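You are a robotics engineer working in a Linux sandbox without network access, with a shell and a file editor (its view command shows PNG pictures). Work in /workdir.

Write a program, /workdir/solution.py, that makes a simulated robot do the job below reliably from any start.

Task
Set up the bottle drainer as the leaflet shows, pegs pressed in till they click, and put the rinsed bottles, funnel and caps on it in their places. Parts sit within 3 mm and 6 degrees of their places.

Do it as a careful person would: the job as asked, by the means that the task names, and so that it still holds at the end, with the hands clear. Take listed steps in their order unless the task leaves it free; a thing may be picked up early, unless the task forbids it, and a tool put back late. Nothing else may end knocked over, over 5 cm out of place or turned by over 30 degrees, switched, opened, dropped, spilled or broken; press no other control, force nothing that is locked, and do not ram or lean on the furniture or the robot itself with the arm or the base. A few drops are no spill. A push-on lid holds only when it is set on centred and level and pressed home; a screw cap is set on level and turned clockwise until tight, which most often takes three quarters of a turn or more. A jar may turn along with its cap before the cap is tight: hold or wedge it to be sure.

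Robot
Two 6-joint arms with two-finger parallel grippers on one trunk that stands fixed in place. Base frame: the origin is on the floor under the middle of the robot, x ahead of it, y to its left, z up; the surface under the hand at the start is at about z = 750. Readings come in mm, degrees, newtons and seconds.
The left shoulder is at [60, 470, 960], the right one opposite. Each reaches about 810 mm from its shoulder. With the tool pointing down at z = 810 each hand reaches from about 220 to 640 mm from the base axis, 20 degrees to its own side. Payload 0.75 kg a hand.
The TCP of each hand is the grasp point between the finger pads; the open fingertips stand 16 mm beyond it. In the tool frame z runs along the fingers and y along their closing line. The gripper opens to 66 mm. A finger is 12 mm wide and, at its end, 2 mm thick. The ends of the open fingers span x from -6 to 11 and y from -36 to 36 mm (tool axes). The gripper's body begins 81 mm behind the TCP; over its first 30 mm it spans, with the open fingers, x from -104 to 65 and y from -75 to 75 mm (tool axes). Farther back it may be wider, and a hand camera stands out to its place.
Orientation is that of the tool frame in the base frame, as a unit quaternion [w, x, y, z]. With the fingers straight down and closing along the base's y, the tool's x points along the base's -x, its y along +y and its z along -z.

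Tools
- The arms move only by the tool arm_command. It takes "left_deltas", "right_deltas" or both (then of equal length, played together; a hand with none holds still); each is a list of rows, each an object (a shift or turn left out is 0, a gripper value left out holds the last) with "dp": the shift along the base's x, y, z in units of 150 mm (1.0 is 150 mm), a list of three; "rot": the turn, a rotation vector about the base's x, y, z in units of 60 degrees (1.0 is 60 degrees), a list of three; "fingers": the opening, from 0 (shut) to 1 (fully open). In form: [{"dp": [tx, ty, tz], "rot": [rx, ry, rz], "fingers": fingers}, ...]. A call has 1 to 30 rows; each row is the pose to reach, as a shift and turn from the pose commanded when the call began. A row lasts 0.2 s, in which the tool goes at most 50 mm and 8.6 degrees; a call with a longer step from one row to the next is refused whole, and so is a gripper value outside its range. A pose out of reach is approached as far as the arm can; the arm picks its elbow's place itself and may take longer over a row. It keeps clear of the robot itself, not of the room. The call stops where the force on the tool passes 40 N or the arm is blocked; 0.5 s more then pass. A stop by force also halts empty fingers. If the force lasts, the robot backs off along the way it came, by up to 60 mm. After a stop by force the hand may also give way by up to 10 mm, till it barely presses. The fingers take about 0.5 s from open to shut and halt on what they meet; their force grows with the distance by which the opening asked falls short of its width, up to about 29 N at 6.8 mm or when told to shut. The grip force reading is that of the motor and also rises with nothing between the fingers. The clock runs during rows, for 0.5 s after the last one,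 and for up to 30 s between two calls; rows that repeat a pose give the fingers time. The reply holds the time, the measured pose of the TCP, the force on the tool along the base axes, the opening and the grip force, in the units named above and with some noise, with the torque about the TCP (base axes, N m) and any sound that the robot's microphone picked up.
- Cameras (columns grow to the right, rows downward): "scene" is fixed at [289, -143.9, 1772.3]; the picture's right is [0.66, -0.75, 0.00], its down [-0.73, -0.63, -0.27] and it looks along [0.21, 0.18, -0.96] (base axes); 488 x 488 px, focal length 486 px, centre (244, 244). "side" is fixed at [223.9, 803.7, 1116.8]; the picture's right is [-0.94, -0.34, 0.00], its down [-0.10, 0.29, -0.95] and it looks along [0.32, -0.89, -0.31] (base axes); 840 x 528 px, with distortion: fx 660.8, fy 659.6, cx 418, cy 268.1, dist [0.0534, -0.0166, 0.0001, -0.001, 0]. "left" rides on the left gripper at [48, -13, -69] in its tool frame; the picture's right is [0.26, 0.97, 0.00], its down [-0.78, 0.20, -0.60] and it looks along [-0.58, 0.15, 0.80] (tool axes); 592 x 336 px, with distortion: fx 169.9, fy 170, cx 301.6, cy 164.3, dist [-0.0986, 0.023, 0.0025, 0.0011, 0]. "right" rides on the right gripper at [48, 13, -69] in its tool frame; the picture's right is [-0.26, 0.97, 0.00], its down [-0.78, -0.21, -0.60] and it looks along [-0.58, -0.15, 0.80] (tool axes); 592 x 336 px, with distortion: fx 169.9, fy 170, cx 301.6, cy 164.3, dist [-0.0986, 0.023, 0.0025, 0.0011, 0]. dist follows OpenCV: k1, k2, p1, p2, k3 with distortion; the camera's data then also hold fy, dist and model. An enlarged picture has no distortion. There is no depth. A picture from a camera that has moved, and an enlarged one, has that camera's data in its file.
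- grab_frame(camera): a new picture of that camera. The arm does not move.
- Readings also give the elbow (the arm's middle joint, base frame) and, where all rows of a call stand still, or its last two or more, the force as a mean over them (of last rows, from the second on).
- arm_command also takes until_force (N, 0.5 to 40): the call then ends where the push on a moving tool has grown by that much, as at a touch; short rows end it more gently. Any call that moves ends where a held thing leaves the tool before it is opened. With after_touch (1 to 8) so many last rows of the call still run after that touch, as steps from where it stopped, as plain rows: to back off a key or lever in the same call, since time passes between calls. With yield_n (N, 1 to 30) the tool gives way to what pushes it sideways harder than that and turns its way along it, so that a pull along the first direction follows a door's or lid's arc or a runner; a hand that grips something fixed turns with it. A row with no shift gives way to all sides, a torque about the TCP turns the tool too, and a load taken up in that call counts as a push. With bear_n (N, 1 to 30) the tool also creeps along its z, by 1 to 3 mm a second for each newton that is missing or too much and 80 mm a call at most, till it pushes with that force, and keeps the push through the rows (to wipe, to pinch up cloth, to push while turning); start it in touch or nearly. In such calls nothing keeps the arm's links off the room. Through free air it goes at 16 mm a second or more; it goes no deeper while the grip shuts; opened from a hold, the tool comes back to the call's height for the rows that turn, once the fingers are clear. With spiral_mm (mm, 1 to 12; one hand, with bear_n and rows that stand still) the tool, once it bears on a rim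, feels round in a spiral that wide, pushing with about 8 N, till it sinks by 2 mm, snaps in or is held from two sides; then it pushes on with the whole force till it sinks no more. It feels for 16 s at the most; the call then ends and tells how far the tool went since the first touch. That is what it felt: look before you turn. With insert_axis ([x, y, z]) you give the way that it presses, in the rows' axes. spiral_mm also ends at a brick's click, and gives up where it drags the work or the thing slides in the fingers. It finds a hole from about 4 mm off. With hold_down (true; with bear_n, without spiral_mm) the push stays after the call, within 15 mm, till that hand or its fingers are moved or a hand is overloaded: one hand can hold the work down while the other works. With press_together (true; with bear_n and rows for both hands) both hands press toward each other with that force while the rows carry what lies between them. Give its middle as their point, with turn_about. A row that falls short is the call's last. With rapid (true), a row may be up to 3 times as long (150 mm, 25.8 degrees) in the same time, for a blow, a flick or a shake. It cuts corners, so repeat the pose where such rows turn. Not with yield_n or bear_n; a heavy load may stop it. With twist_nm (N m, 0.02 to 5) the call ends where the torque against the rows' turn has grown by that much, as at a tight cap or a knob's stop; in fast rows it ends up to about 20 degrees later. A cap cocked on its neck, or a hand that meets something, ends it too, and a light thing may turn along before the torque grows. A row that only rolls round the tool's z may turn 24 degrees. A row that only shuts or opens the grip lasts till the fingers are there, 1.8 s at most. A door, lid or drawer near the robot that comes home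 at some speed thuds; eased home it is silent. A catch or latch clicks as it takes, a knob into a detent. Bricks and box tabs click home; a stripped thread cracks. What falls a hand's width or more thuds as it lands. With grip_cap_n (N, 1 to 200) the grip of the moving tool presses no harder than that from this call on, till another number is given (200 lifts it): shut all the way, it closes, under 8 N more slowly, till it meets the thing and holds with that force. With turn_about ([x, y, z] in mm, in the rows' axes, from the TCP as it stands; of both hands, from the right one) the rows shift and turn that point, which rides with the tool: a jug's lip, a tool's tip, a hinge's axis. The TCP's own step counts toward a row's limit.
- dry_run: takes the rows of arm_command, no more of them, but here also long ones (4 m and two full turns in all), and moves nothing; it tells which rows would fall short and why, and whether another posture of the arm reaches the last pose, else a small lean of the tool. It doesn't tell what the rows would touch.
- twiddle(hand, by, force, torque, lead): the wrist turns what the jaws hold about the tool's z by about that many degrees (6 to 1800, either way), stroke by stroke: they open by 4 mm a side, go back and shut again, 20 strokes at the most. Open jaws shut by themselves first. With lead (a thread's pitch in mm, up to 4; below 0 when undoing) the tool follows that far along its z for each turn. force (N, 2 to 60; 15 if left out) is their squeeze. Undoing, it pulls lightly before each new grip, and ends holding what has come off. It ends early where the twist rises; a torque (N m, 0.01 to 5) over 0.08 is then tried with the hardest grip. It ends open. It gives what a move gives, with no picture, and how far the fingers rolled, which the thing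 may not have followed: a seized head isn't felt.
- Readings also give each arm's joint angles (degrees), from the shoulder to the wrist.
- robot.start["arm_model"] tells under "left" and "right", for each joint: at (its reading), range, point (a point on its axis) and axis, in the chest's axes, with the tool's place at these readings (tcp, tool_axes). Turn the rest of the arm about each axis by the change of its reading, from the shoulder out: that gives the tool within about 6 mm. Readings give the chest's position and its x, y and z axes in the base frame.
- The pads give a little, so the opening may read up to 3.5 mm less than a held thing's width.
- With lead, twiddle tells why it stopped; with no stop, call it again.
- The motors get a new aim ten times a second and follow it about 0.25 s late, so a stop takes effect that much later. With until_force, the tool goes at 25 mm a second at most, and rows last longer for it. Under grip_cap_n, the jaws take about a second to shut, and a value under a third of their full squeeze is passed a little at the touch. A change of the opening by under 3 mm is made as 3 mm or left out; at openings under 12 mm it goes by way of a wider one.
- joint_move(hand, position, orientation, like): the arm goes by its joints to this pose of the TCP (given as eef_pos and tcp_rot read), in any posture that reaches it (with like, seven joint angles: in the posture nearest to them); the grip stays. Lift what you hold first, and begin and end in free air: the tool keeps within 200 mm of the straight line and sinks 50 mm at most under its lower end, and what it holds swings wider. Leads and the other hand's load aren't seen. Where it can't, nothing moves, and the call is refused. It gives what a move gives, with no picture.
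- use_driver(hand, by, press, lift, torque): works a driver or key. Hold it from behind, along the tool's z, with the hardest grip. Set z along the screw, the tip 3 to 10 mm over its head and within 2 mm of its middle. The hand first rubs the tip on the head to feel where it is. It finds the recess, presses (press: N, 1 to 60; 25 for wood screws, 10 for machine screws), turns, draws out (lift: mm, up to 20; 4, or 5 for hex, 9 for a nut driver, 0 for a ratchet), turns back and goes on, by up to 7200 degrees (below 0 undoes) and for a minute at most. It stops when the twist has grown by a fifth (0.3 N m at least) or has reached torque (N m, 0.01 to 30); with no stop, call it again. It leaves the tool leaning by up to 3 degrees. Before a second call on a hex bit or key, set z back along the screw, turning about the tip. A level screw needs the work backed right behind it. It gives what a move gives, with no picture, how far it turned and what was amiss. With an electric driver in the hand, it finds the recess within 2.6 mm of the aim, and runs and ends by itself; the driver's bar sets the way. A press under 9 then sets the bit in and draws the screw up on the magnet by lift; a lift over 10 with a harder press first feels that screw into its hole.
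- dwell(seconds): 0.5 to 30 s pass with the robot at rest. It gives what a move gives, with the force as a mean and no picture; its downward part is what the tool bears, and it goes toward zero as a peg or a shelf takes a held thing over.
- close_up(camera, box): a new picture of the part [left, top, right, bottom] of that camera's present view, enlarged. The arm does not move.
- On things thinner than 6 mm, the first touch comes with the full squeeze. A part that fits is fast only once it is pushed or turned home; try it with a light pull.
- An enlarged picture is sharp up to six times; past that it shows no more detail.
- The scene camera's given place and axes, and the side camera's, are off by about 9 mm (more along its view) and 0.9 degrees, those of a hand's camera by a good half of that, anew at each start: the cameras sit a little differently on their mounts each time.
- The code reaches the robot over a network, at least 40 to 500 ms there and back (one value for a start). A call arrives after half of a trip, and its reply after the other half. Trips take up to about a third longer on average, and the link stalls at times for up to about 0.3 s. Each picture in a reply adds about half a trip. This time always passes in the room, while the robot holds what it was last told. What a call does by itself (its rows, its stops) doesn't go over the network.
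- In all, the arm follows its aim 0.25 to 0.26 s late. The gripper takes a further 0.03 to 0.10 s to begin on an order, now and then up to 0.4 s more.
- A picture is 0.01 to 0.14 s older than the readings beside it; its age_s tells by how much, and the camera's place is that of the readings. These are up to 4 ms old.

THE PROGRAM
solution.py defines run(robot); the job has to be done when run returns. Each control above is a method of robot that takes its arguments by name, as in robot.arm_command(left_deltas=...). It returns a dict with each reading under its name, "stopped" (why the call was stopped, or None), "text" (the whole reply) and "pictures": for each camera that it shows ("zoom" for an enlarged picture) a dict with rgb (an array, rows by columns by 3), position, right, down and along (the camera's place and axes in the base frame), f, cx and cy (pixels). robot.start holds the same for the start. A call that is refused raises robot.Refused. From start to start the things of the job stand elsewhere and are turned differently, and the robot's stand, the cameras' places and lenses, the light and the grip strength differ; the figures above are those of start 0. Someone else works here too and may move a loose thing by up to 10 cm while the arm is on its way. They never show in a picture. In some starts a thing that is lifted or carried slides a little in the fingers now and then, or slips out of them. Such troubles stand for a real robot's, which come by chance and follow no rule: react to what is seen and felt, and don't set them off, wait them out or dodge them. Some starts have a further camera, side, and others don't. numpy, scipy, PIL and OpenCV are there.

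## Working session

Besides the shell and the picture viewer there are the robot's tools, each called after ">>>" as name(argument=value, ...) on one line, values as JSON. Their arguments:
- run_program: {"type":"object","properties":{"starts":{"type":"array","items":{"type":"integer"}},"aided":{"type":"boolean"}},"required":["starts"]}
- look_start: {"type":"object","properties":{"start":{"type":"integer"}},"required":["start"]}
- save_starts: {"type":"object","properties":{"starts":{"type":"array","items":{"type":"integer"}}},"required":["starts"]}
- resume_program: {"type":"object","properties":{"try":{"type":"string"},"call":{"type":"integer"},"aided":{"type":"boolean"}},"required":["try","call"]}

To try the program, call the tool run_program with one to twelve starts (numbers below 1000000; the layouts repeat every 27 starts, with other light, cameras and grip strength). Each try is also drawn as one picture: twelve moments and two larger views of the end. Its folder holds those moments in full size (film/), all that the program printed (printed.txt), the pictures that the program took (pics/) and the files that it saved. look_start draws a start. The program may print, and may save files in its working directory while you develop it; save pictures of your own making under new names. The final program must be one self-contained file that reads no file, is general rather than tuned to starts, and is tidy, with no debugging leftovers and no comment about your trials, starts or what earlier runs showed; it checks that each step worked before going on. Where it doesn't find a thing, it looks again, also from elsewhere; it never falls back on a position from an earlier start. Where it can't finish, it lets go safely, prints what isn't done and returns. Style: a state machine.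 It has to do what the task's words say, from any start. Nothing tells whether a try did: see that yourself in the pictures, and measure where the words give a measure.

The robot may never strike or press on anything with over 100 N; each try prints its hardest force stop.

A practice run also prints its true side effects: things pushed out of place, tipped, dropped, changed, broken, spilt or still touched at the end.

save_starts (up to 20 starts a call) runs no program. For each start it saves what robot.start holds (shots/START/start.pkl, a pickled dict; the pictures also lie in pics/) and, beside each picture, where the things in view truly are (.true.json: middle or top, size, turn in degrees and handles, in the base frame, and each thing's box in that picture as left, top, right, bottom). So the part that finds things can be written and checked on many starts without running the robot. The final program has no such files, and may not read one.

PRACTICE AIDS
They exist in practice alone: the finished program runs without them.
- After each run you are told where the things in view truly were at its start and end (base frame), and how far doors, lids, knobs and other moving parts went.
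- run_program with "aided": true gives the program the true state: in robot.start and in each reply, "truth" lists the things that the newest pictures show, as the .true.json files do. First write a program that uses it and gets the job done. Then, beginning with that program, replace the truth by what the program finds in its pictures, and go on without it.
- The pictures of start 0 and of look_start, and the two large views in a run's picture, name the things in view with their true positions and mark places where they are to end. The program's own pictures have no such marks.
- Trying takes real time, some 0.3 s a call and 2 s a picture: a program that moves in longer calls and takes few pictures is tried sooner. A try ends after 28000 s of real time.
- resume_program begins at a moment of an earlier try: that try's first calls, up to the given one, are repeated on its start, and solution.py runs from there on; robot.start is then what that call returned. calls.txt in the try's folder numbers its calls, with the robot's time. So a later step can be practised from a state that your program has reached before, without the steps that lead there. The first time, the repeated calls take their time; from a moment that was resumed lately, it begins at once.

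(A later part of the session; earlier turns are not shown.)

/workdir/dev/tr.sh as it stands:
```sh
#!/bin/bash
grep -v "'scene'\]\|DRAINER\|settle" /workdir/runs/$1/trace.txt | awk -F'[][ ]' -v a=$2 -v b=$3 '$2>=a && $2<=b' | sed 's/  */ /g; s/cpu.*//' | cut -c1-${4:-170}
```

View /workdir/v/log.png

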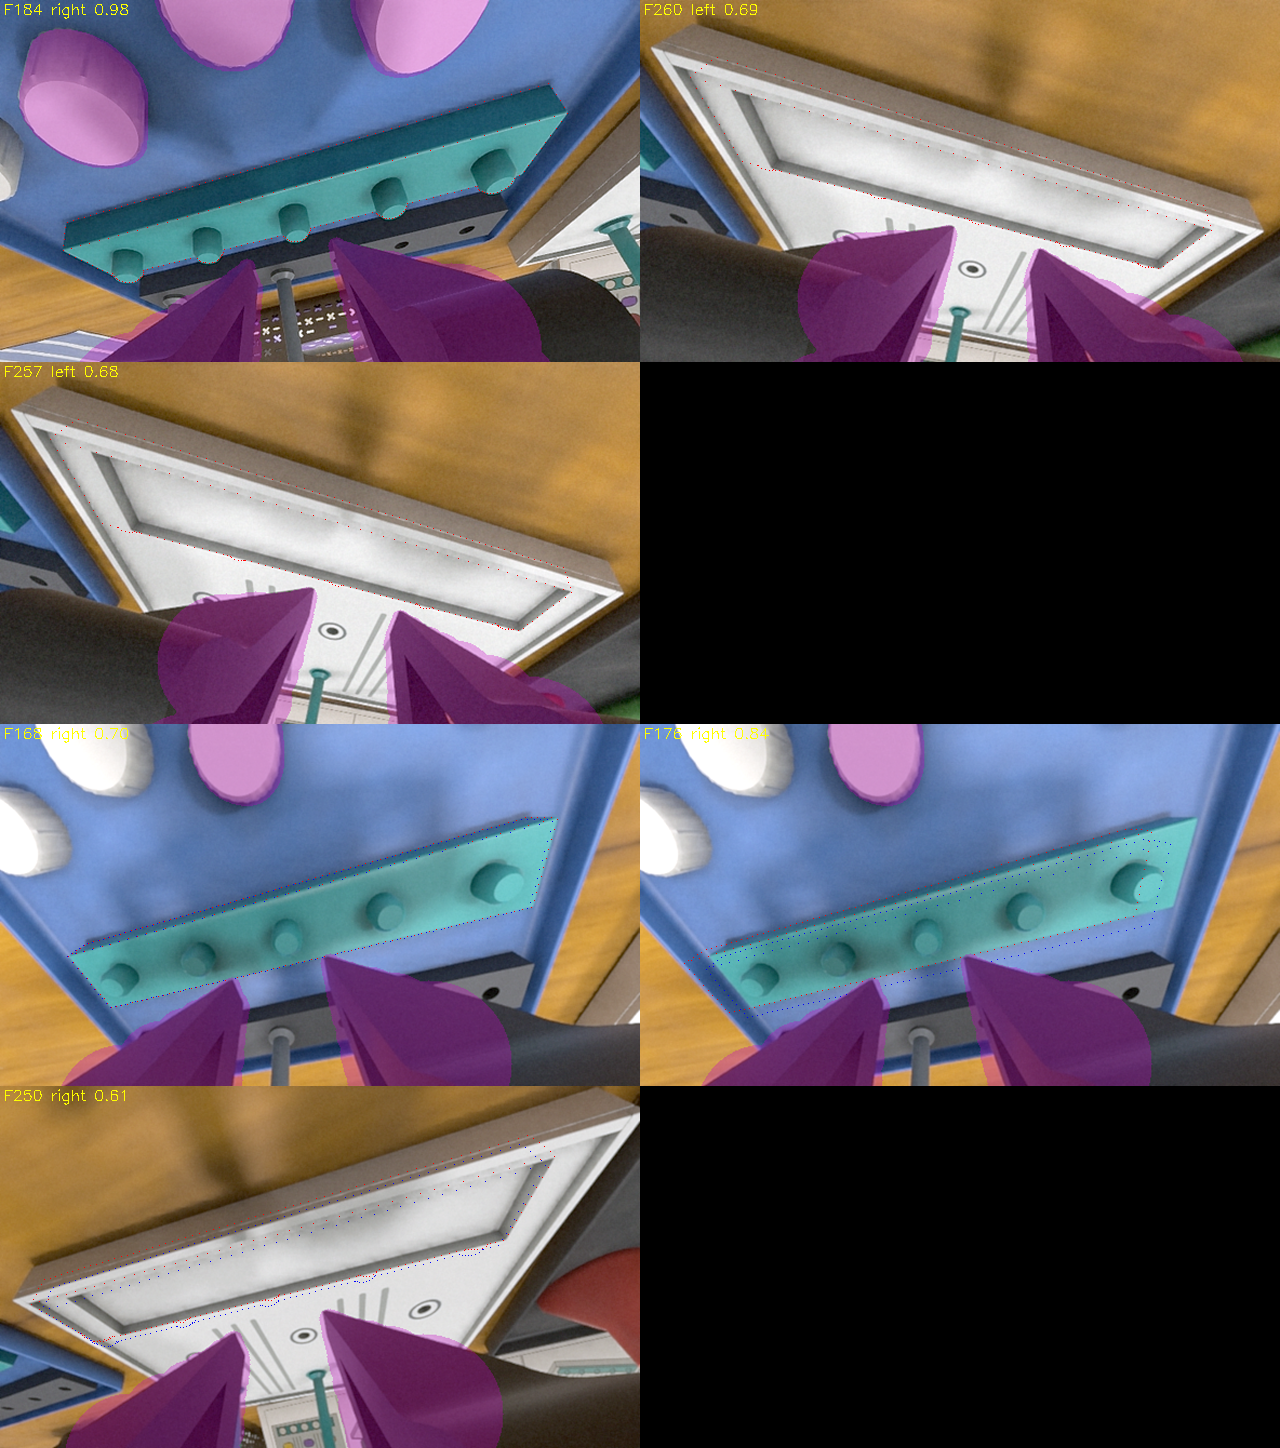

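```bash
cd /workdir/dev; ./tr.sh 019_start39 232 300 150 | grep -v "fit#.*DRAINER\|TRAY\|CAP\|BOTTLE\|FUNNEL\|RAIL\|HOLDER" | awk '!/fit#/ || ++n%4==1' | head -70; echo; ./tr.sh 019_start41 545 665 150 | grep -v "fit#.*DRAINER" | head -120
```

```text
[232 433] TROUBLE fetch cap rail the cap rail is not where it was
[232 433] == recover cap rail 
[234 433] == survey cap rail 
[240 440] found funnel[472 155 787] green bottle[464 229 771] pink bottle[465 304 771] purple bottle[309 155 770] orange bottle[309 230 770] yellow bo
[240 440] == fetch left short peg 
[240 440] plan cost 0.0 right h37 tilt45 head-60 roll0 
[242 451] fit#784 SHORT_PEG grey ['right'] sup 0.86/153 [ 1.7 -1.7 0.6 -0. -0. -0. ]
[243 453] steer right err [ 0.24 -0.76 0.01 0.25 -0.11 -0.15]
[244 455] steer right err [-0. 0.11 0.04 -0.13 0.09 0.33]
[245 456] gripped right 8.4 N 32.7
[246 458] == align left short peg right h36 tilt45 head-60 roll0 
[251 468] measure slide 3.8 offset [-3.5 -0.7 27.7] top [-3.4 -0.7] turn [0.1 0.1 0.3]
[252 471] steer right err [-1.73 -1.61 -2.35 -0.6 0.1 0.23]
[258 479] creep 6 [-1.8 -2.2 -2.3] -> [-0.5 -1.3 -2.8 -0.4 0.2 -0. ]
[261 479] measure slide 0.7 offset [ 0.1 -0.6 14.2] top [ 0.4 -0.2] turn [-0.3 0.2 -0. ]
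[261 479] == press left short peg right h36 tilt45 head15 roll0 
[262 482] push 3 offset [1.9 1.16 8.45] F [2.3, 3.0, 6.4]
[263 484] reply: heard: snap
[263 484] push 12 offset [-0.77 -0.14 -0.38] F [4.7, 9.3, 13.5]
[264 486] == let_go left short peg right h36 tilt45 head15 roll0 
[266 489] == check left short peg 
[269 489] seated left short peg sup 0.87/392 [-0. 0. -0. 1.2 -0.5 0. ]
[269 489] seat [-0.03 0.01 -0.03 1.17 -0.45 0. ] miss [2.1 1.26]
[269 489] == fetch middle short peg 
[269 489] plan cost 0.0 right h37 tilt45 head-75 roll0 
[272 501] fit#797 SHORT_PEG grey ['right'] sup 0.67/135 [-3.9 21.6 -1. 0. -0. 0. ]
[272 501] fit#801 SHORT_PEG grey ['right'] sup 0.46/140 [-3.4 1.3 -0.2 0. 0. -0. ]
[272 501] fit#805 SHORT_PEG grey ['right'] sup 0.41/153 [-3.3 -6.3 0.8 -0. -0.3 -0. ]
[273 504] steer right err [-1.57 -1.8 -0.45 -0.28 0.23 0.29]
[274 506] steer right err [ 0.93 0.93 0.18 -0.09 0.19 -0.02]
[275 507] gripped right 0.0 N 23.5
[275 507] TROUBLE fetch middle short peg the fingers did not close on the middle short peg
[275 507] == recover middle short peg 
[279 510] == survey middle short peg 
[285 516] found funnel[472 155 787] green bottle[464 229 771] pink bottle[465 304 771] purple bottle[309 155 770] orange bottle[309 230 770] yellow bo
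[285 516] == fetch middle short peg 
[285 516] plan cost 0.0 right h37 tilt45 head-75 roll0 
[287 527] fit#874 SHORT_PEG grey ['right'] sup 0.64/137 [-5. 23.2 -0.9 0. -0.1 0. ]
[287 527] fit#878 SHORT_PEG grey ['right'] sup 0.36/140 [-3.6 0.1 0.2 -0. 0.1 0. ]
[287 527] fit#882 SHORT_PEG grey ['right'] sup 0.48/105 [ 1.6 1.4 -0. 0. -0.1 0. ]
[287 527] TROUBLE fetch middle short peg the middle short peg is not where it was
[287 527] == recover middle short peg 
[289 527] == survey middle short peg 
[295 534] found funnel[472 155 787] green bottle[464 229 771] pink bottle[465 304 771] purple bottle[309 155 770] orange bottle[309 230 770] yellow bo
[295 534] == fetch middle short peg 
[295 534] plan cost 0.0 right h37 tilt45 head-75 roll0 
[297 545] fit#951 SHORT_PEG grey ['right'] sup 0.62/136 [-4.6 27.1 -0.9 0. -0.1 0. ]
[297 545] fit#955 SHORT_PEG grey ['right'] sup 0.62/136 [ 1.3 16. -0.7 0. -0.1 0. ]
[297 545] fit#959 SHORT_PEG grey ['right'] sup 0.66/136 [-3.8 17.7 -1.9 -5.9 -1.3 -0.1]
[298 548] steer right err [-1.86 -1.69 -0.51 -0.38 0.09 0.11]
[299 550] steer right err [1.17 1.38 0.63 0.18 0.04 0.2 ]
[300 551] gripped right 0.0 N 25.9
[300 551] TROUBLE fetch middle short peg the fingers did not close on the middle short peg
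[300 551] == recover middle short peg 

[545 820] fit#399 SMALL_BOTTLE yellow ['left', 'right'] sup 0.95/238 [ 0. 0.3 0.9 -0.1 0.8 -0.5]
[546 822] steer right err [-0.17 0.12 -1.08 -0.03 0.04 0.18]
[547 824] steer right err [ 0.59 0.11 -0.18 -0.11 -0.03 -0.16]
[548 826] gripped right 37.4 N 14.1
[550 830] == align yellow bottle right h69 tilt65 head5 roll0 
[555 836] fit#403 SMALL_BOTTLE yellow ['scene', 'left', 'right'] sup 0.95/246 [ 0.2 -0.3 -1.1 -0.2 -2.1 -0.2]
[555 836] measure slide 2.4 offset [ 1.4 -0.4 101.9] top [-1.6 0.1] turn [-0.1 -2.1 -0.3]
[556 838] steer right err [-0.5 -1.25 -1.18 -0.21 0.25 0.03]
[557 839] creep 1 [-0.8 -1.5 -1.2] -> [ 0.8 -0.6 0.2 -0.2 0.3 -0.2]
[560 839] fit#407 SMALL_BOTTLE yellow ['scene', 'left', 'right'] sup 0.94/241 [ 0. -0.1 0.1 -0. -0.1 -1.2]
[560 839] measure slide 0.5 offset [ 0.8 -0.8 92.3] top [ 1.1 -0.5] turn [-0.2 0.2 -1.5]
[560 839] == lower yellow bottle right h70 tilt63 head6 roll0 
[561 841] steer right err [ 0.06 2.85 1.14 0.37 -0.43 0.31]
[564 841] fit#411 SMALL_BOTTLE yellow ['scene', 'left', 'right'] sup 0.93/234 [-0.1 0. -0.2 0.2 0.4 -1. ]
[564 841] measure slide 0.6 offset [ 0.7 3.4 69. ] top [0.5 2.6] turn [ 0.5 -0.1 -0.7]
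[565 843] steer right err [ 0.4 1.58 1.07 0.18 -0.19 0.3 ]
[566 845] steer right err [-0.82 -0.27 -0.02 -0.01 -0.04 0.21]
[566 845] == set_down yellow bottle right h70 tilt63 head7 roll0 
[567 846] steer right err [-0.11 -2.96 -1.49 -0.34 -0.01 -0.22]
[573 852] creep 6 [-0.1 -2.9 -1.5] -> [-0.3 -0.3 -1.7 -0.1 0. 0. ]
[576 852] fit#415 SMALL_BOTTLE yellow ['scene', 'left', 'right'] sup 0.90/170 [-2.3 -0.3 0.1 0.5 -3.1 -0.2]
[576 852] measure slide 4.7 offset [-0.4 -0.4 2.4] top [-4.9 -0.4] turn [ 0.4 -3.1 -0.2]
[577 854] steer right err [-0.93 0.38 1.06 0.07 -0.02 0.1 ]
[578 855] creep 1 [-0.9 0.4 1.1] -> [ 0. -0.4 1.3 0.1 0. -0. ]
[581 855] fit#419 SMALL_BOTTLE yellow ['scene', 'left', 'right'] sup 0.95/168 [ 0.1 0.1 0.1 -0.1 0.6 -0.3]
[581 855] measure slide 0.7 offset [-0.3 -0.2 5.4] top [ 0.6 -0.3] turn [ 0. 0.6 -0.3]
[582 856] steer right err [ 1.41 0.38 1.43 0.4 -0.14 -0.18]
[582 856] == let_go yellow bottle right h70 tilt61 head8 roll0 
[584 860] == check yellow bottle 
[587 860] fit#423 SMALL_BOTTLE yellow ['scene', 'left', 'right'] sup 0.90/337 [ 0.1 -0.7 -0.1 0.1 6.3 0.2]
[587 860] seated yellow bottle sup 0.90/337 [-2.9 0.7 0.2 0.9 6.2 0. ]
[587 860] seat [-2.91 0.66 0.16 0.85 6.22 0.02] miss [6.34 6.28]
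[587 860] == adjust yellow bottle 
[588 862] steer right err [-1.57 0.29 -1.12 -0.13 0.01 0.22]
[589 864] steer right err [-0.07 -0.52 -0.63 -0.12 0.14 -0.06]
[590 865] gripped right 37.7 N 13.5
[594 866] fit#427 SMALL_BOTTLE yellow ['scene', 'left', 'right'] sup 0.94/159 [-1.1 -0.6 0.1 -0.4 -2.1 -0.1]
[594 866] measure slide 2.7 offset [-1.6 -0.7 6. ] top [ 4.5 -1.2] turn [-0.1 4.1 0.1]
[594 866] == set_down yellow bottle right h70 tilt59 head9 roll0 
[595 868] steer right err [ 1.96 -0.21 1.23 0.03 -0.03 -0.04]
[598 871] creep 3 [ 2. -0.2 1.2] -> [-0.4 -0.4 -1. -0.1 -0. 0.2]
[601 871] fit#431 SMALL_BOTTLE yellow ['scene', 'left', 'right'] sup 0.93/161 [-0.3 -0.1 -1. 0.1 -1.9 -0.3]
[601 871] measure slide 2.2 offset [ 0.7 -0.7 2. ] top [-2.1 -0.4] turn [ 0. -1.9 -0. ]
[602 873] steer right err [-1.34 -0.15 -0.93 -0.03 0.24 -0.18]
[603 874] creep 1 [-1.3 -0.1 -0.9] -> [-0.2 -0.1 0.8 0.1 0.2 -0.3]
[606 874] fit#435 SMALL_BOTTLE yellow ['scene', 'left', 'right'] sup 0.91/160 [ 0.1 0.1 0.1 0.1 0. -0.3]
[606 874] measure slide 0.3 offset [-0.5 0.2 4.8] top [-0.1 -0.1] turn [ 0.2 0.3 -0.6]
[607 875] steer right err [ 1.95 0.65 1.22 0.47 -0.4 -0.04]
[607 875] == let_go yellow bottle right h70 tilt57 head9 roll0 
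[609 879] == check yellow bottle 
[612 879] fit#439 SMALL_BOTTLE yellow ['scene', 'left', 'right'] sup 0.87/272 [-0.9 -0.8 0.2 -0.5 7.6 -0.3]
[612 879] seated yellow bottle sup 0.87/272 [-4. 0.6 0.6 0.4 7.6 -0.4]
[612 879] seat [-4.04 0.55 0.59 0.38 7.58 -0.38] miss [7.17 7.6 ]
[612 879] == adjust yellow bottle 
[613 881] steer right err [-1.81 -0.34 -1.57 -0.23 -0.06 -0.02]
[614 883] steer right err [-0.29 -0.57 -0.27 -0.2 0.16 0.04]
[615 884] gripped right 35.9 N 11.2
[619 886] fit#443 SMALL_BOTTLE yellow ['scene', 'left', 'right'] sup 0.94/150 [-1.9 -0.7 -0.3 0.5 -4.5 0.7]
[619 886] measure slide 5.6 offset [-2.7 -0.8 5.4] top [ 2. -1.3] turn [-0.1 3.2 0.4]
[619 886] == set_down yellow bottle right h71 tilt53 head9 roll0 
[620 887] steer right err [ 1.67 -0.28 1.38 0.34 -0.11 0.12]
[622 889] creep 2 [ 1.7 -0.4 1.4] -> [-0.4 0.4 -0.5 0. 0. 0.1]
[625 889] fit#447 SMALL_BOTTLE yellow ['scene', 'left', 'right'] sup 0.96/149 [-0.6 -0.1 0. 0.1 -1.1 0.3]
[625 889] measure slide 1.5 offset [-0.1 0.4 3.5] top [-1.8 0.5] turn [ 0.1 -1.1 0.4]
[631 896] creep 6 [-1.8 0.3 -0.5] -> [ 0.2 0.7 0.4 0. -1. 0.2]
[634 896] fit#451 SMALL_BOTTLE yellow ['scene', 'left', 'right'] sup 0.95/151 [-0. 0. 0. -0.1 -0.1 0.4]
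[634 896] measure slide 0.2 offset [1.8 0.5 4.5] top [0.2 0.8] turn [-0. -1.1 0.6]
[634 896] == let_go yellow bottle right h70 tilt51 head9 roll0 
[636 900] == check yellow bottle 
[639 900] fit#455 SMALL_BOTTLE yellow ['scene', 'left', 'right'] sup 0.95/265 [-0.5 -0.5 -0.1 -1.3 7.8 -0.7]
[639 900] seated yellow bottle sup 0.95/265 [-4.6 -0.1 0.4 -0.3 7.9 -0.1]
[639 900] seat [-4.61 -0.07 0.35 -0.27 7.93 -0.14] miss [7.13 7.93]
[639 900] == adjust yellow bottle 
[640 902] steer right err [-0.63 0.34 -0.04 0.04 -0.24 0.19]
[641 904] steer right err [ 0.07 -0.46 0.72 0.18 -0.21 0.05]
[642 906] gripped right 34.8 N 13.5
[646 907] fit#459 SMALL_BOTTLE yellow ['scene', 'left', 'right'] sup 0.84/158 [-0.7 -1.7 0.2 -1.5 -3.6 1.3]
[646 907] fit#460 SMALL_BOTTLE yellow ['scene', 'left', 'right'] sup 0.84/152 [-0.8 -1.8 0.2 -1.3 -4.6 1.2]
[646 907] fit#461 SMALL_BOTTLE yellow ['scene', 'left', 'right'] sup 0.82/158 [-0.8 -1.8 0.2 -1.7 -3.8 1.3]
[646 907] fit#462 SMALL_BOTTLE yellow ['scene', 'left', 'right'] sup 0.84/153 [ 4.2 -0.4 -3.1 0.8 -14.3 0.5]
[646 907] fit#463 SMALL_BOTTLE yellow ['scene', 'left', 'right'] sup 0.84/151 [-6.6 -3.3 2.8 -3.7 4.6 1.4]
[646 907] fit#464 SMALL_BOTTLE yellow ['scene', 'left', 'right'] sup 0.84/153 [ 9.4 1.1 -8.4 3.6 -25.8 0. ]
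[646 907] fit#465 SMALL_BOTTLE yellow ['scene', 'left', 'right'] sup 0.84/158 [-13.6 -5. 4.2 -6.7 17.1 2.2]
[646 907] fit#466 SMALL_BOTTLE yellow ['scene', 'left', 'right'] sup 0.65/143 [ 14.2 2.9 -12.7 6. -35.8 -1.3]
[646 907] fit#467 SMALL_BOTTLE yellow ['scene', 'left', 'right'] sup 0.85/159 [-22.2 -6.9 4. -9.8 30.5 2.4]
[646 907] measure slide 3.8 offset [-2.8 -4. 5.8] top [ 4.1 -0.9] turn [-2.5 4.4 1.1]
[646 907] == set_down yellow bottle right h71 tilt49 head10 roll0 
[647 908] steer right err [ 2.07 0.23 2.41 0.36 -0.56 -0.14]
[649 910] creep 2 [2. 0.2 2.2] -> [-0.4 0.2 1. -0.2 -0.3 0.1]
[652 910] fit#471 SMALL_BOTTLE yellow ['scene', 'left', 'right'] sup 0.87/158 [-0.6 -0.2 -0.3 -0.2 -1.1 -0.1]
[652 910] measure slide 1.5 offset [ 0.1 -0.3 4.7] top [-1.8 0.4] turn [-0.4 -1.3 0.1]
[653 912] steer right err [-0.05 0.65 0.8 0.23 0.09 0.06]
[653 912] creep 0 [-0. 0.6 0.8] -> [-0. 0.6 0.8 0.2 0.1 0.1]
[656 912] fit#475 SMALL_BOTTLE yellow ['scene', 'left', 'right'] sup 0.85/158 [ 0.3 0. 0.1 -0.1 0.1 0. ]
[656 912] fit#476 SMALL_BOTTLE yellow ['scene', 'left', 'right'] sup 0.82/158 [ 0.3 0. 0.1 -0.1 0.1 0.1]
[656 912] fit#477 SMALL_BOTTLE yellow ['scene', 'left', 'right'] sup 0.82/158 [ 0.3 0. 0.1 -0.1 0.1 0.1]
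[656 912] fit#478 SMALL_BOTTLE yellow ['scene', 'left', 'right'] sup 0.82/156 [ 5.6 1.5 -3.2 2. -9.4 -0.9]
[656 912] fit#479 SMALL_BOTTLE yellow ['scene', 'left', 'right'] sup 0.82/158 [-5.5 -1.5 2.4 -2.1 9.6 1. ]
[656 912] fit#480 SMALL_BOTTLE yellow ['scene', 'left', 'right'] sup 0.81/160 [ 11. 3.2 -8.2 4.5 -20.9 -2.1]
[656 912] fit#481 SMALL_BOTTLE yellow ['scene', 'left', 'right'] sup 0.82/158 [-12.9 -3.2 3.8 -4.6 21. 2.1]
[656 912] fit#482 SMALL_BOTTLE yellow ['scene', 'left', 'right'] sup 0.76/153 [ 15.5 5.1 -13.8 7.1 -33.9 -4.2]
[656 912] fit#483 SMALL_BOTTLE yellow ['scene', 'left', 'right'] sup 0.82/160 [-21.8 -5.1 3.4 -7.3 33.8 3.3]
[656 912] measure slide 0.5 offset [0.2 0.9 4.9] top [0.5 0.6] turn [0.2 0.2 0.1]
[657 914] steer right err [ 0.9 0.01 0.02 0.06 0.06 -0.23]
[657 914] == let_go yellow bottle right h70 tilt48 head10 roll0 
[659 917] == check yellow bottle 
[662 917] fit#487 SMALL_BOTTLE yellow ['scene', 'left', 'right'] sup 0.96/269 [ 1.6 -0.6 -0.1 0.2 4.9 1.3]
[662 917] seated yellow bottle sup 0.96/269 [-1.3 -0.2 0.1 0.8 4.9 1.1]
[662 917] seat [-1.26 -0.21 0.07 0.77 4.86 1.08] miss [6.09 5.04]
[662 917] == adjust yellow bottle 
[663 919] steer right err [-1.76 -1.06 -2.13 -0.39 0.12 0.12]
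[664 921] steer right err [-1.01 -0.54 -1.08 -0.4 0.09 0.28]
[665 923] gripped right 34.4 N 13.6
```

```bash
cd /workdir; wc -l src/*.py; cat src/a_geometry.py src/b_shapes.py
```

```text
  104 src/a_geometry.py
  200 src/b_shapes.py
  231 src/c_vision.py
  261 src/d_arm.py
  435 src/e_plan.py
  200 src/f_eyes.py
  451 src/g_job.py
 1882 total
"""Sets up the bottle drainer and loads it with the bottles, the funnel and the caps.

Lengths are in mm and angles in degrees. Poses are 4x4 matrices, or stacks of them.
"""
import copy
from collections import namedtuple

import cv2
import numpy as np
from scipy.optimize import least_squares
from scipy.spatial.distance import cdist
from scipy.spatial.transform import Rotation

X, Y, Z = 0, 1, 2


class Trouble(Exception):
    """A step did not work."""


# ---------------------------------------------------------------- geometry

def shift(*offset):
    offset = np.asarray(offset[0] if len(offset) == 1 else offset, float)
    pose = np.zeros(offset.shape[:-1] + (4, 4)) + np.eye(4)
    pose[..., :3, 3] = offset
    return pose


def spin(axis, degrees):
    angle, i, j = np.radians(degrees), (axis + 1) % 3, (axis + 2) % 3
    pose = np.zeros(np.shape(angle) + (4, 4)) + np.eye(4)
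    pose[..., i, i] = pose[..., j, j] = np.cos(angle)
    pose[..., j, i], pose[..., i, j] = np.sin(angle), -np.sin(angle)
    return pose


def twist(vector):
    """The pose for a shift and a rotation vector."""
    vector = np.array(vector, float)
    pose = shift(vector[..., :3])
    turns = Rotation.from_rotvec(vector[..., 3:].reshape(-1, 3), degrees=True)
    pose[..., :3, :3] = turns.as_matrix().reshape(pose.shape[:-2] + (3, 3))
    return pose


def untwist(pose):
    turns = Rotation.from_matrix(pose[..., :3, :3].reshape(-1, 3, 3)).as_rotvec(degrees=True)
    return np.concatenate([at(pose), turns.reshape(at(pose).shape)], -1)


def inv(pose):
    return np.linalg.inv(pose)


def at(pose):
    return pose[..., :3, 3]


def carry(pose, points):
    return np.asarray(points, float) @ np.swapaxes(pose[..., :3, :3], -1, -2) + at(pose)[..., None, :]


def norm(vectors):
    return np.linalg.norm(vectors, axis=-1)


def change(first, second):
    """Shift and turn from one pose to another, along the world's axes."""
    step = untwist(second @ inv(first))
    step[..., :3] = at(second) - at(first)
    return step


def moved(pose, step):
    step = np.asarray(step, float)
    return shift(at(pose)) @ twist(step) @ shift(-at(pose)) @ pose


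def between(first, second, count):
    return moved(first, np.linspace(0, 1, count + 1)[1:, None] * change(first, second))


def yaw(pose):
    return np.degrees(np.arctan2(pose[1, 0], pose[0, 0]))


def level(pose, height):
    return shift(pose[0, 3], pose[1, 3], height) @ spin(Z, yaw(pose))


def aimed(heading, tilt, roll=0.0):
    """A tool attitude: fingers tilted from straight down toward a heading."""
    return spin(Z, heading) @ spin(Y, 180.0 - np.asarray(tilt)) @ spin(Z, roll)


def ramp(value, low, high):
    return np.clip((value - low) / (high - low), 0, 1)


def grid(*axes):
    return np.stack(np.meshgrid(*axes, indexing='ij'), -1).reshape(-1, len(axes)).astype(float)


# ---------------------------------------------------------------- the things

TABLE, DECK, TRAY = 750.0, 770.5, 754.0
HUES = {'teal': (180, 16, .2), 'green': (108, 30, .17), 'orange': (21.5, 7, .36), 'pink': (347, 15, .2),
        'purple': (277, 28, .15), 'yellow': (46.5, 8, .46), 'red': (7, 12, .3), 'blue': (220, 14, .2)}


def likeness(rgb, colour):
    """How well white-balanced pixels match a colour, from 0 to 1."""
    hue, strength, value = np.moveaxis(cv2.cvtColor(rgb, cv2.COLOR_RGB2HSV), -1, 0)
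    if colour == 'white':
        return ramp(strength, .34, .22) * ramp(value, .42, .56)
    if colour == 'pale':
        return ramp(strength, .45, .3) * (.6 * ramp(value, .16, .28) + .4 * ramp(value, .5, .8))
    if colour == 'grey':
        return ramp(strength, .36, .2) * ramp(value, .1, .18) * ramp(value, .82, .68)
    if colour == 'black':
        return ramp(strength, .42, .3) * ramp(value, .55, .42)
    middle, width, pale = HUES[colour]
    off = np.abs((hue - middle + 180) % 360 - 180)
    return ramp(off, 1.3 * width, .7 * width) * ramp(strength, pale - .06, pale + .06) * ramp(value, .1, .18)


class Solid:
    """A box whose upright edges are rounded, as an obstacle."""

    def __init__(self, pose, half, radius=0.0):
        self.pose, self.half, self.radius = pose, np.array(half, float), radius

    def placed(self, pose):
        return Solid(pose @ self.pose, self.half, self.radius)

    def distance(self, points):
        over = np.abs((points - at(self.pose)) @ self.pose[:3, :3]) - self.half
        x, y, z = over[..., X] + self.radius, over[..., Y] + self.radius, over[..., Z]
        side = np.hypot(np.maximum(x, 0), np.maximum(y, 0)) + np.minimum(np.maximum(x, y), 0) - self.radius
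        return np.hypot(np.maximum(side, 0), np.maximum(z, 0)) + np.minimum(np.maximum(side, z), 0)


def block(xs, ys, zs):
    limits = np.array([xs, ys, zs], float)
    return Solid(shift(limits.mean(1)), (limits[:, 1] - limits[:, 0]) / 2)


def open_box(x, y, wall, low, floor, rim):
    solids = [block((-x, x), (-y, y), (low, floor))]
    for way in (1, -1):
        solids.append(block(sorted((way * x, way * (x - wall))), (-y, y), (low, rim)))
        solids.append(block((-x, x), sorted((way * y, way * (y - wall))), (low, rim)))
    return solids


class Piece:
    """A convex body, given by cross-sections (height, half depth, half width, squareness)."""

    def __init__(self, sections, y=0.0):
        angle = np.radians(np.arange(0, 360, 7.5))
        circle = np.c_[np.cos(angle), np.sin(angle)]
        rings = [np.c_[circle / np.linalg.norm(circle, power, axis=1)[:, None] * [a, b] + [0, y], z + 0 * angle]
                 for z, a, b, power in sections]
        self.corners = np.concatenate(rings)
        self.solids, self.balls = [], []
        for low, high in zip(sections, sections[1:]):
            cuts = np.linspace(low, high, 2 + int(abs(high[2] - low[2]) // 7))
            for (z0, a0, b0, _), (z1, a1, b1, power) in zip(cuts, cuts[1:]):
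                a, b = max(a0, a1), max(b0, b1)
                self.solids.append(Solid(shift(0, y, (z0 + z1) / 2), (a, b, (z1 - z0) / 2), a * min(1, 2.2 / power)))
        heights, depths, widths = np.array(sections, float).T[:3]
        for z in np.linspace(heights[0], heights[-1], 2 + int(np.ptp(heights) // 7)):
            a, b = np.interp(z, heights, depths), np.interp(z, heights, widths)
            size = min(a, 4.0)
            count = 1 if b < 6 else int(b // 2) + 4
            turn = np.arange(count) * 2 * np.pi / count
            size = a if count == 1 else size
            height = np.clip(z, heights[0] + size, max(heights[-1] - size, heights[0] + size))
            self.balls += [((a - size) * np.cos(t), y + (b - size) * np.sin(t), height, size) for t in turn]


class Slab:
    """A box. Unless it is whole, it is recognised by its top face."""

    def __init__(self, half_x, half_y, low, high, whole=False):
        xs, ys = np.linspace(-half_x, half_x, 9), np.linspace(-half_y, half_y, 13)
        zs = [low, high] if whole else [high]
        self.corners = np.r_[grid(xs, ys[[0, -1]], zs), grid(xs[[0, -1]], ys, zs)]
        self.solids = [block((-half_x, half_x), (-half_y, half_y), (low, high))]
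        self.balls = grid([5 - half_x, half_x - 5], np.linspace(5 - half_y, half_y - 5, 21), [low + 5], [5])


def turned(*profile, y=0.0):
    return Piece([(z, radius, radius, 2) for z, radius in profile], y)


class Shape:
    """A thing's form. Its z points up when it is in its place; turns are those that leave it the same.

    marks are level edges within its contour: points, and directions from the light side to the dark one.
    """

    def __init__(self, kind, pieces, turns, width=0.0, marks=None):
        self.kind, self.pieces, self.width, self.marks = kind, pieces, width, marks
        self.size_doubt = {'bottle': .015, 'cap': .015, 'funnel': .01, 'peg': .01, 'rail': .005}.get(kind, 0)
        self.turns = spin(Z, np.arange(turns) * 360.0 / turns)
        self.round, self.soft = turns > 2, kind in ('bottle', 'cap')
        self.solids = [solid for piece in pieces for solid in piece.solids]
        self.balls = np.concatenate([piece.balls for piece in pieces])
        self.corners = np.concatenate([piece.corners for piece in pieces])
        self.top = self.corners[:, Z].max()
        self.middle = (self.corners.min(0) + self.corners.max(0)) / 2


def peg(length):
    return Shape('peg', [turned((-12, 2.8), (-10, 3.9), (0, 3.9)), turned((0, 8), (3, 8), (6.5, 4.6)),
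                         turned((6, 4.6), (length - 4.5, 4.6), (length, 2.7))], 24, 9)


def bottle(length, depth, width):
    a, b = depth / 2, width / 2
    body = Piece([(12.4, 11.5, 11.5, 2), (18.7, a - 1, b - 3.6, 2.3), (27, a, b, 2.55),
                  (length - 2, a, b, 2.55), (length, a - 2, b - 2, 2.55)])
    return Shape('bottle', [turned((0, 11.5), (13, 11.5)), body], 2, width)


def ring_marks(centre, radius, way, count=16):
    out = spin(Z, np.arange(count) * 360 / count)[:, :3, X]
    return np.c_[centre + radius * out, way * out]


def deck_marks():
    """The edges of the print on the deck."""
    rings = [ring_marks(hole, radius, way) for hole in HOLES for radius, way in ((10.2, -1), (8, 1), (4.4, -1))]
    lines = [grid(np.linspace(-32, 80, 10), [y - 2 * way], [0], [0], [way], [0])
             for y in np.outer([1, -1], [27.8, 41, 54.2]).ravel() for way in (1, -1)]
    return np.concatenate(rings + lines)


def rail_marks():
    """The long edges of the rail's top."""
    return np.concatenate([grid([16.8 * way], np.arange(-105, 106, 5), [RAIL_HEIGHT], [way], [0], [0])
                           for way in (1, -1)])


HOLES = grid([58, -8], [82, 0, -82], [0])
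STUDS = [88.0, 44.0, 0.0, -44.0, -88.0]
TROUGH_X, TROUGH_DEPTH, RAIL_HEIGHT = -70.0, 8.0, 16.0
DRAINER = Shape('drainer', [Slab(98.2, 128.2, 0, 5)], 1, 11, deck_marks())
LONG_PEG, SHORT_PEG = peg(132), peg(96)
BIG_BOTTLE, SMALL_BOTTLE = bottle(121, 34.4, 48), bottle(85, 31.4, 40)
FUNNEL = Shape('funnel', [turned((0, 28.5), (6, 28.5), (38, 9)), turned((37, 9), (66, 9))], 24, 18)
CAP = Shape('cap', [turned((0, 14.7), (16.5, 14.7), (18, 13.3))], 24, 29.5, ring_marks([0, 0, 18], 13.3, 1, 56))
RAIL = Shape('rail', [Slab(16.8, 109.8, 0, RAIL_HEIGHT, whole=True)]
             + [turned((16, 7), (26, 7), (29, 5), y=y) for y in STUDS], 2, 14, rail_marks())
HOLDER = Shape('holder', [Slab(13, 118, -16, 0)], 2)
PARTS_TRAY = Shape('tray', [Slab(104, 131, -12, 0)], 2)
BOTTLE_TRAY = Shape('tray', [Slab(154, 123, -12, 0)], 2)
TRAY_RIM, HOLDER_TOP, MOUTH_HEIGHT = 766.0, 770.0, 14.0


class Thing:
    """A part of the job.

    place is where it belongs on the deck, on top of base, and seat where it was put there. While it is loose,
    pose is where it lies, and slot a peg's spot along the holder.
    """

    def __init__(self, name, shape, colour, place, base=None):
        self.name, self.shape, self.colour, self.place, self.base = name, shape, colour, place, base
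        self.pose = self.seat = self.slot = None
        self.done, self.clicked, self.tries = False, False, 0

    def miss(self):
        """How far the seat is from the place, in mm and in degrees."""
        off = inv(self.place) @ self.seat
        ends = np.outer([0, self.shape.top], [0, 0, 1])
        turn = np.degrees(np.arccos(min(off[Z, Z], 1)))
        if not self.shape.round:
            turn = norm(untwist(off @ self.shape.turns)[:, 3:]).min()
        return norm(carry(off, ends) - ends).max(), turn

    def within(self, limits):
        return bool(np.less(self.miss(), limits).all())


def leaflet():
    """The parts in the order of the leaflet."""
    sides = 'left', 'middle', 'right'
    back = [Thing(f'{side} long peg', LONG_PEG, 'teal', shift(hole)) for side, hole in zip(sides, HOLES[:3])]
    front = [Thing(f'{side} short peg', SHORT_PEG, 'grey', shift(hole)) for side, hole in zip(sides, HOLES[3:])]
    for k, thing in enumerate(back + front):
        thing.slot = 100.0 - 40 * k
    rail = Thing('cap rail', RAIL, 'teal', shift(TROUGH_X, 0, -TROUGH_DEPTH))
    things = back + [rail] + front + [Thing('funnel', FUNNEL, 'red', back[1].place, back[1])]
    for colour, shape, base in (('green', BIG_BOTTLE, back[2]), ('pink', BIG_BOTTLE, back[0]),
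                                ('purple', SMALL_BOTTLE, front[1]), ('orange', SMALL_BOTTLE, front[0]),
                                ('yellow', SMALL_BOTTLE, front[2])):
        things.append(Thing(f'{colour} bottle', shape, colour, base.place @ shift(0, 0, MOUTH_HEIGHT), base))
    return things + [Thing(f'cap {k + 1}', CAP, 'pale', rail.place @ shift(0, y, RAIL_HEIGHT), rail)
                     for k, y in enumerate(STUDS)]
```

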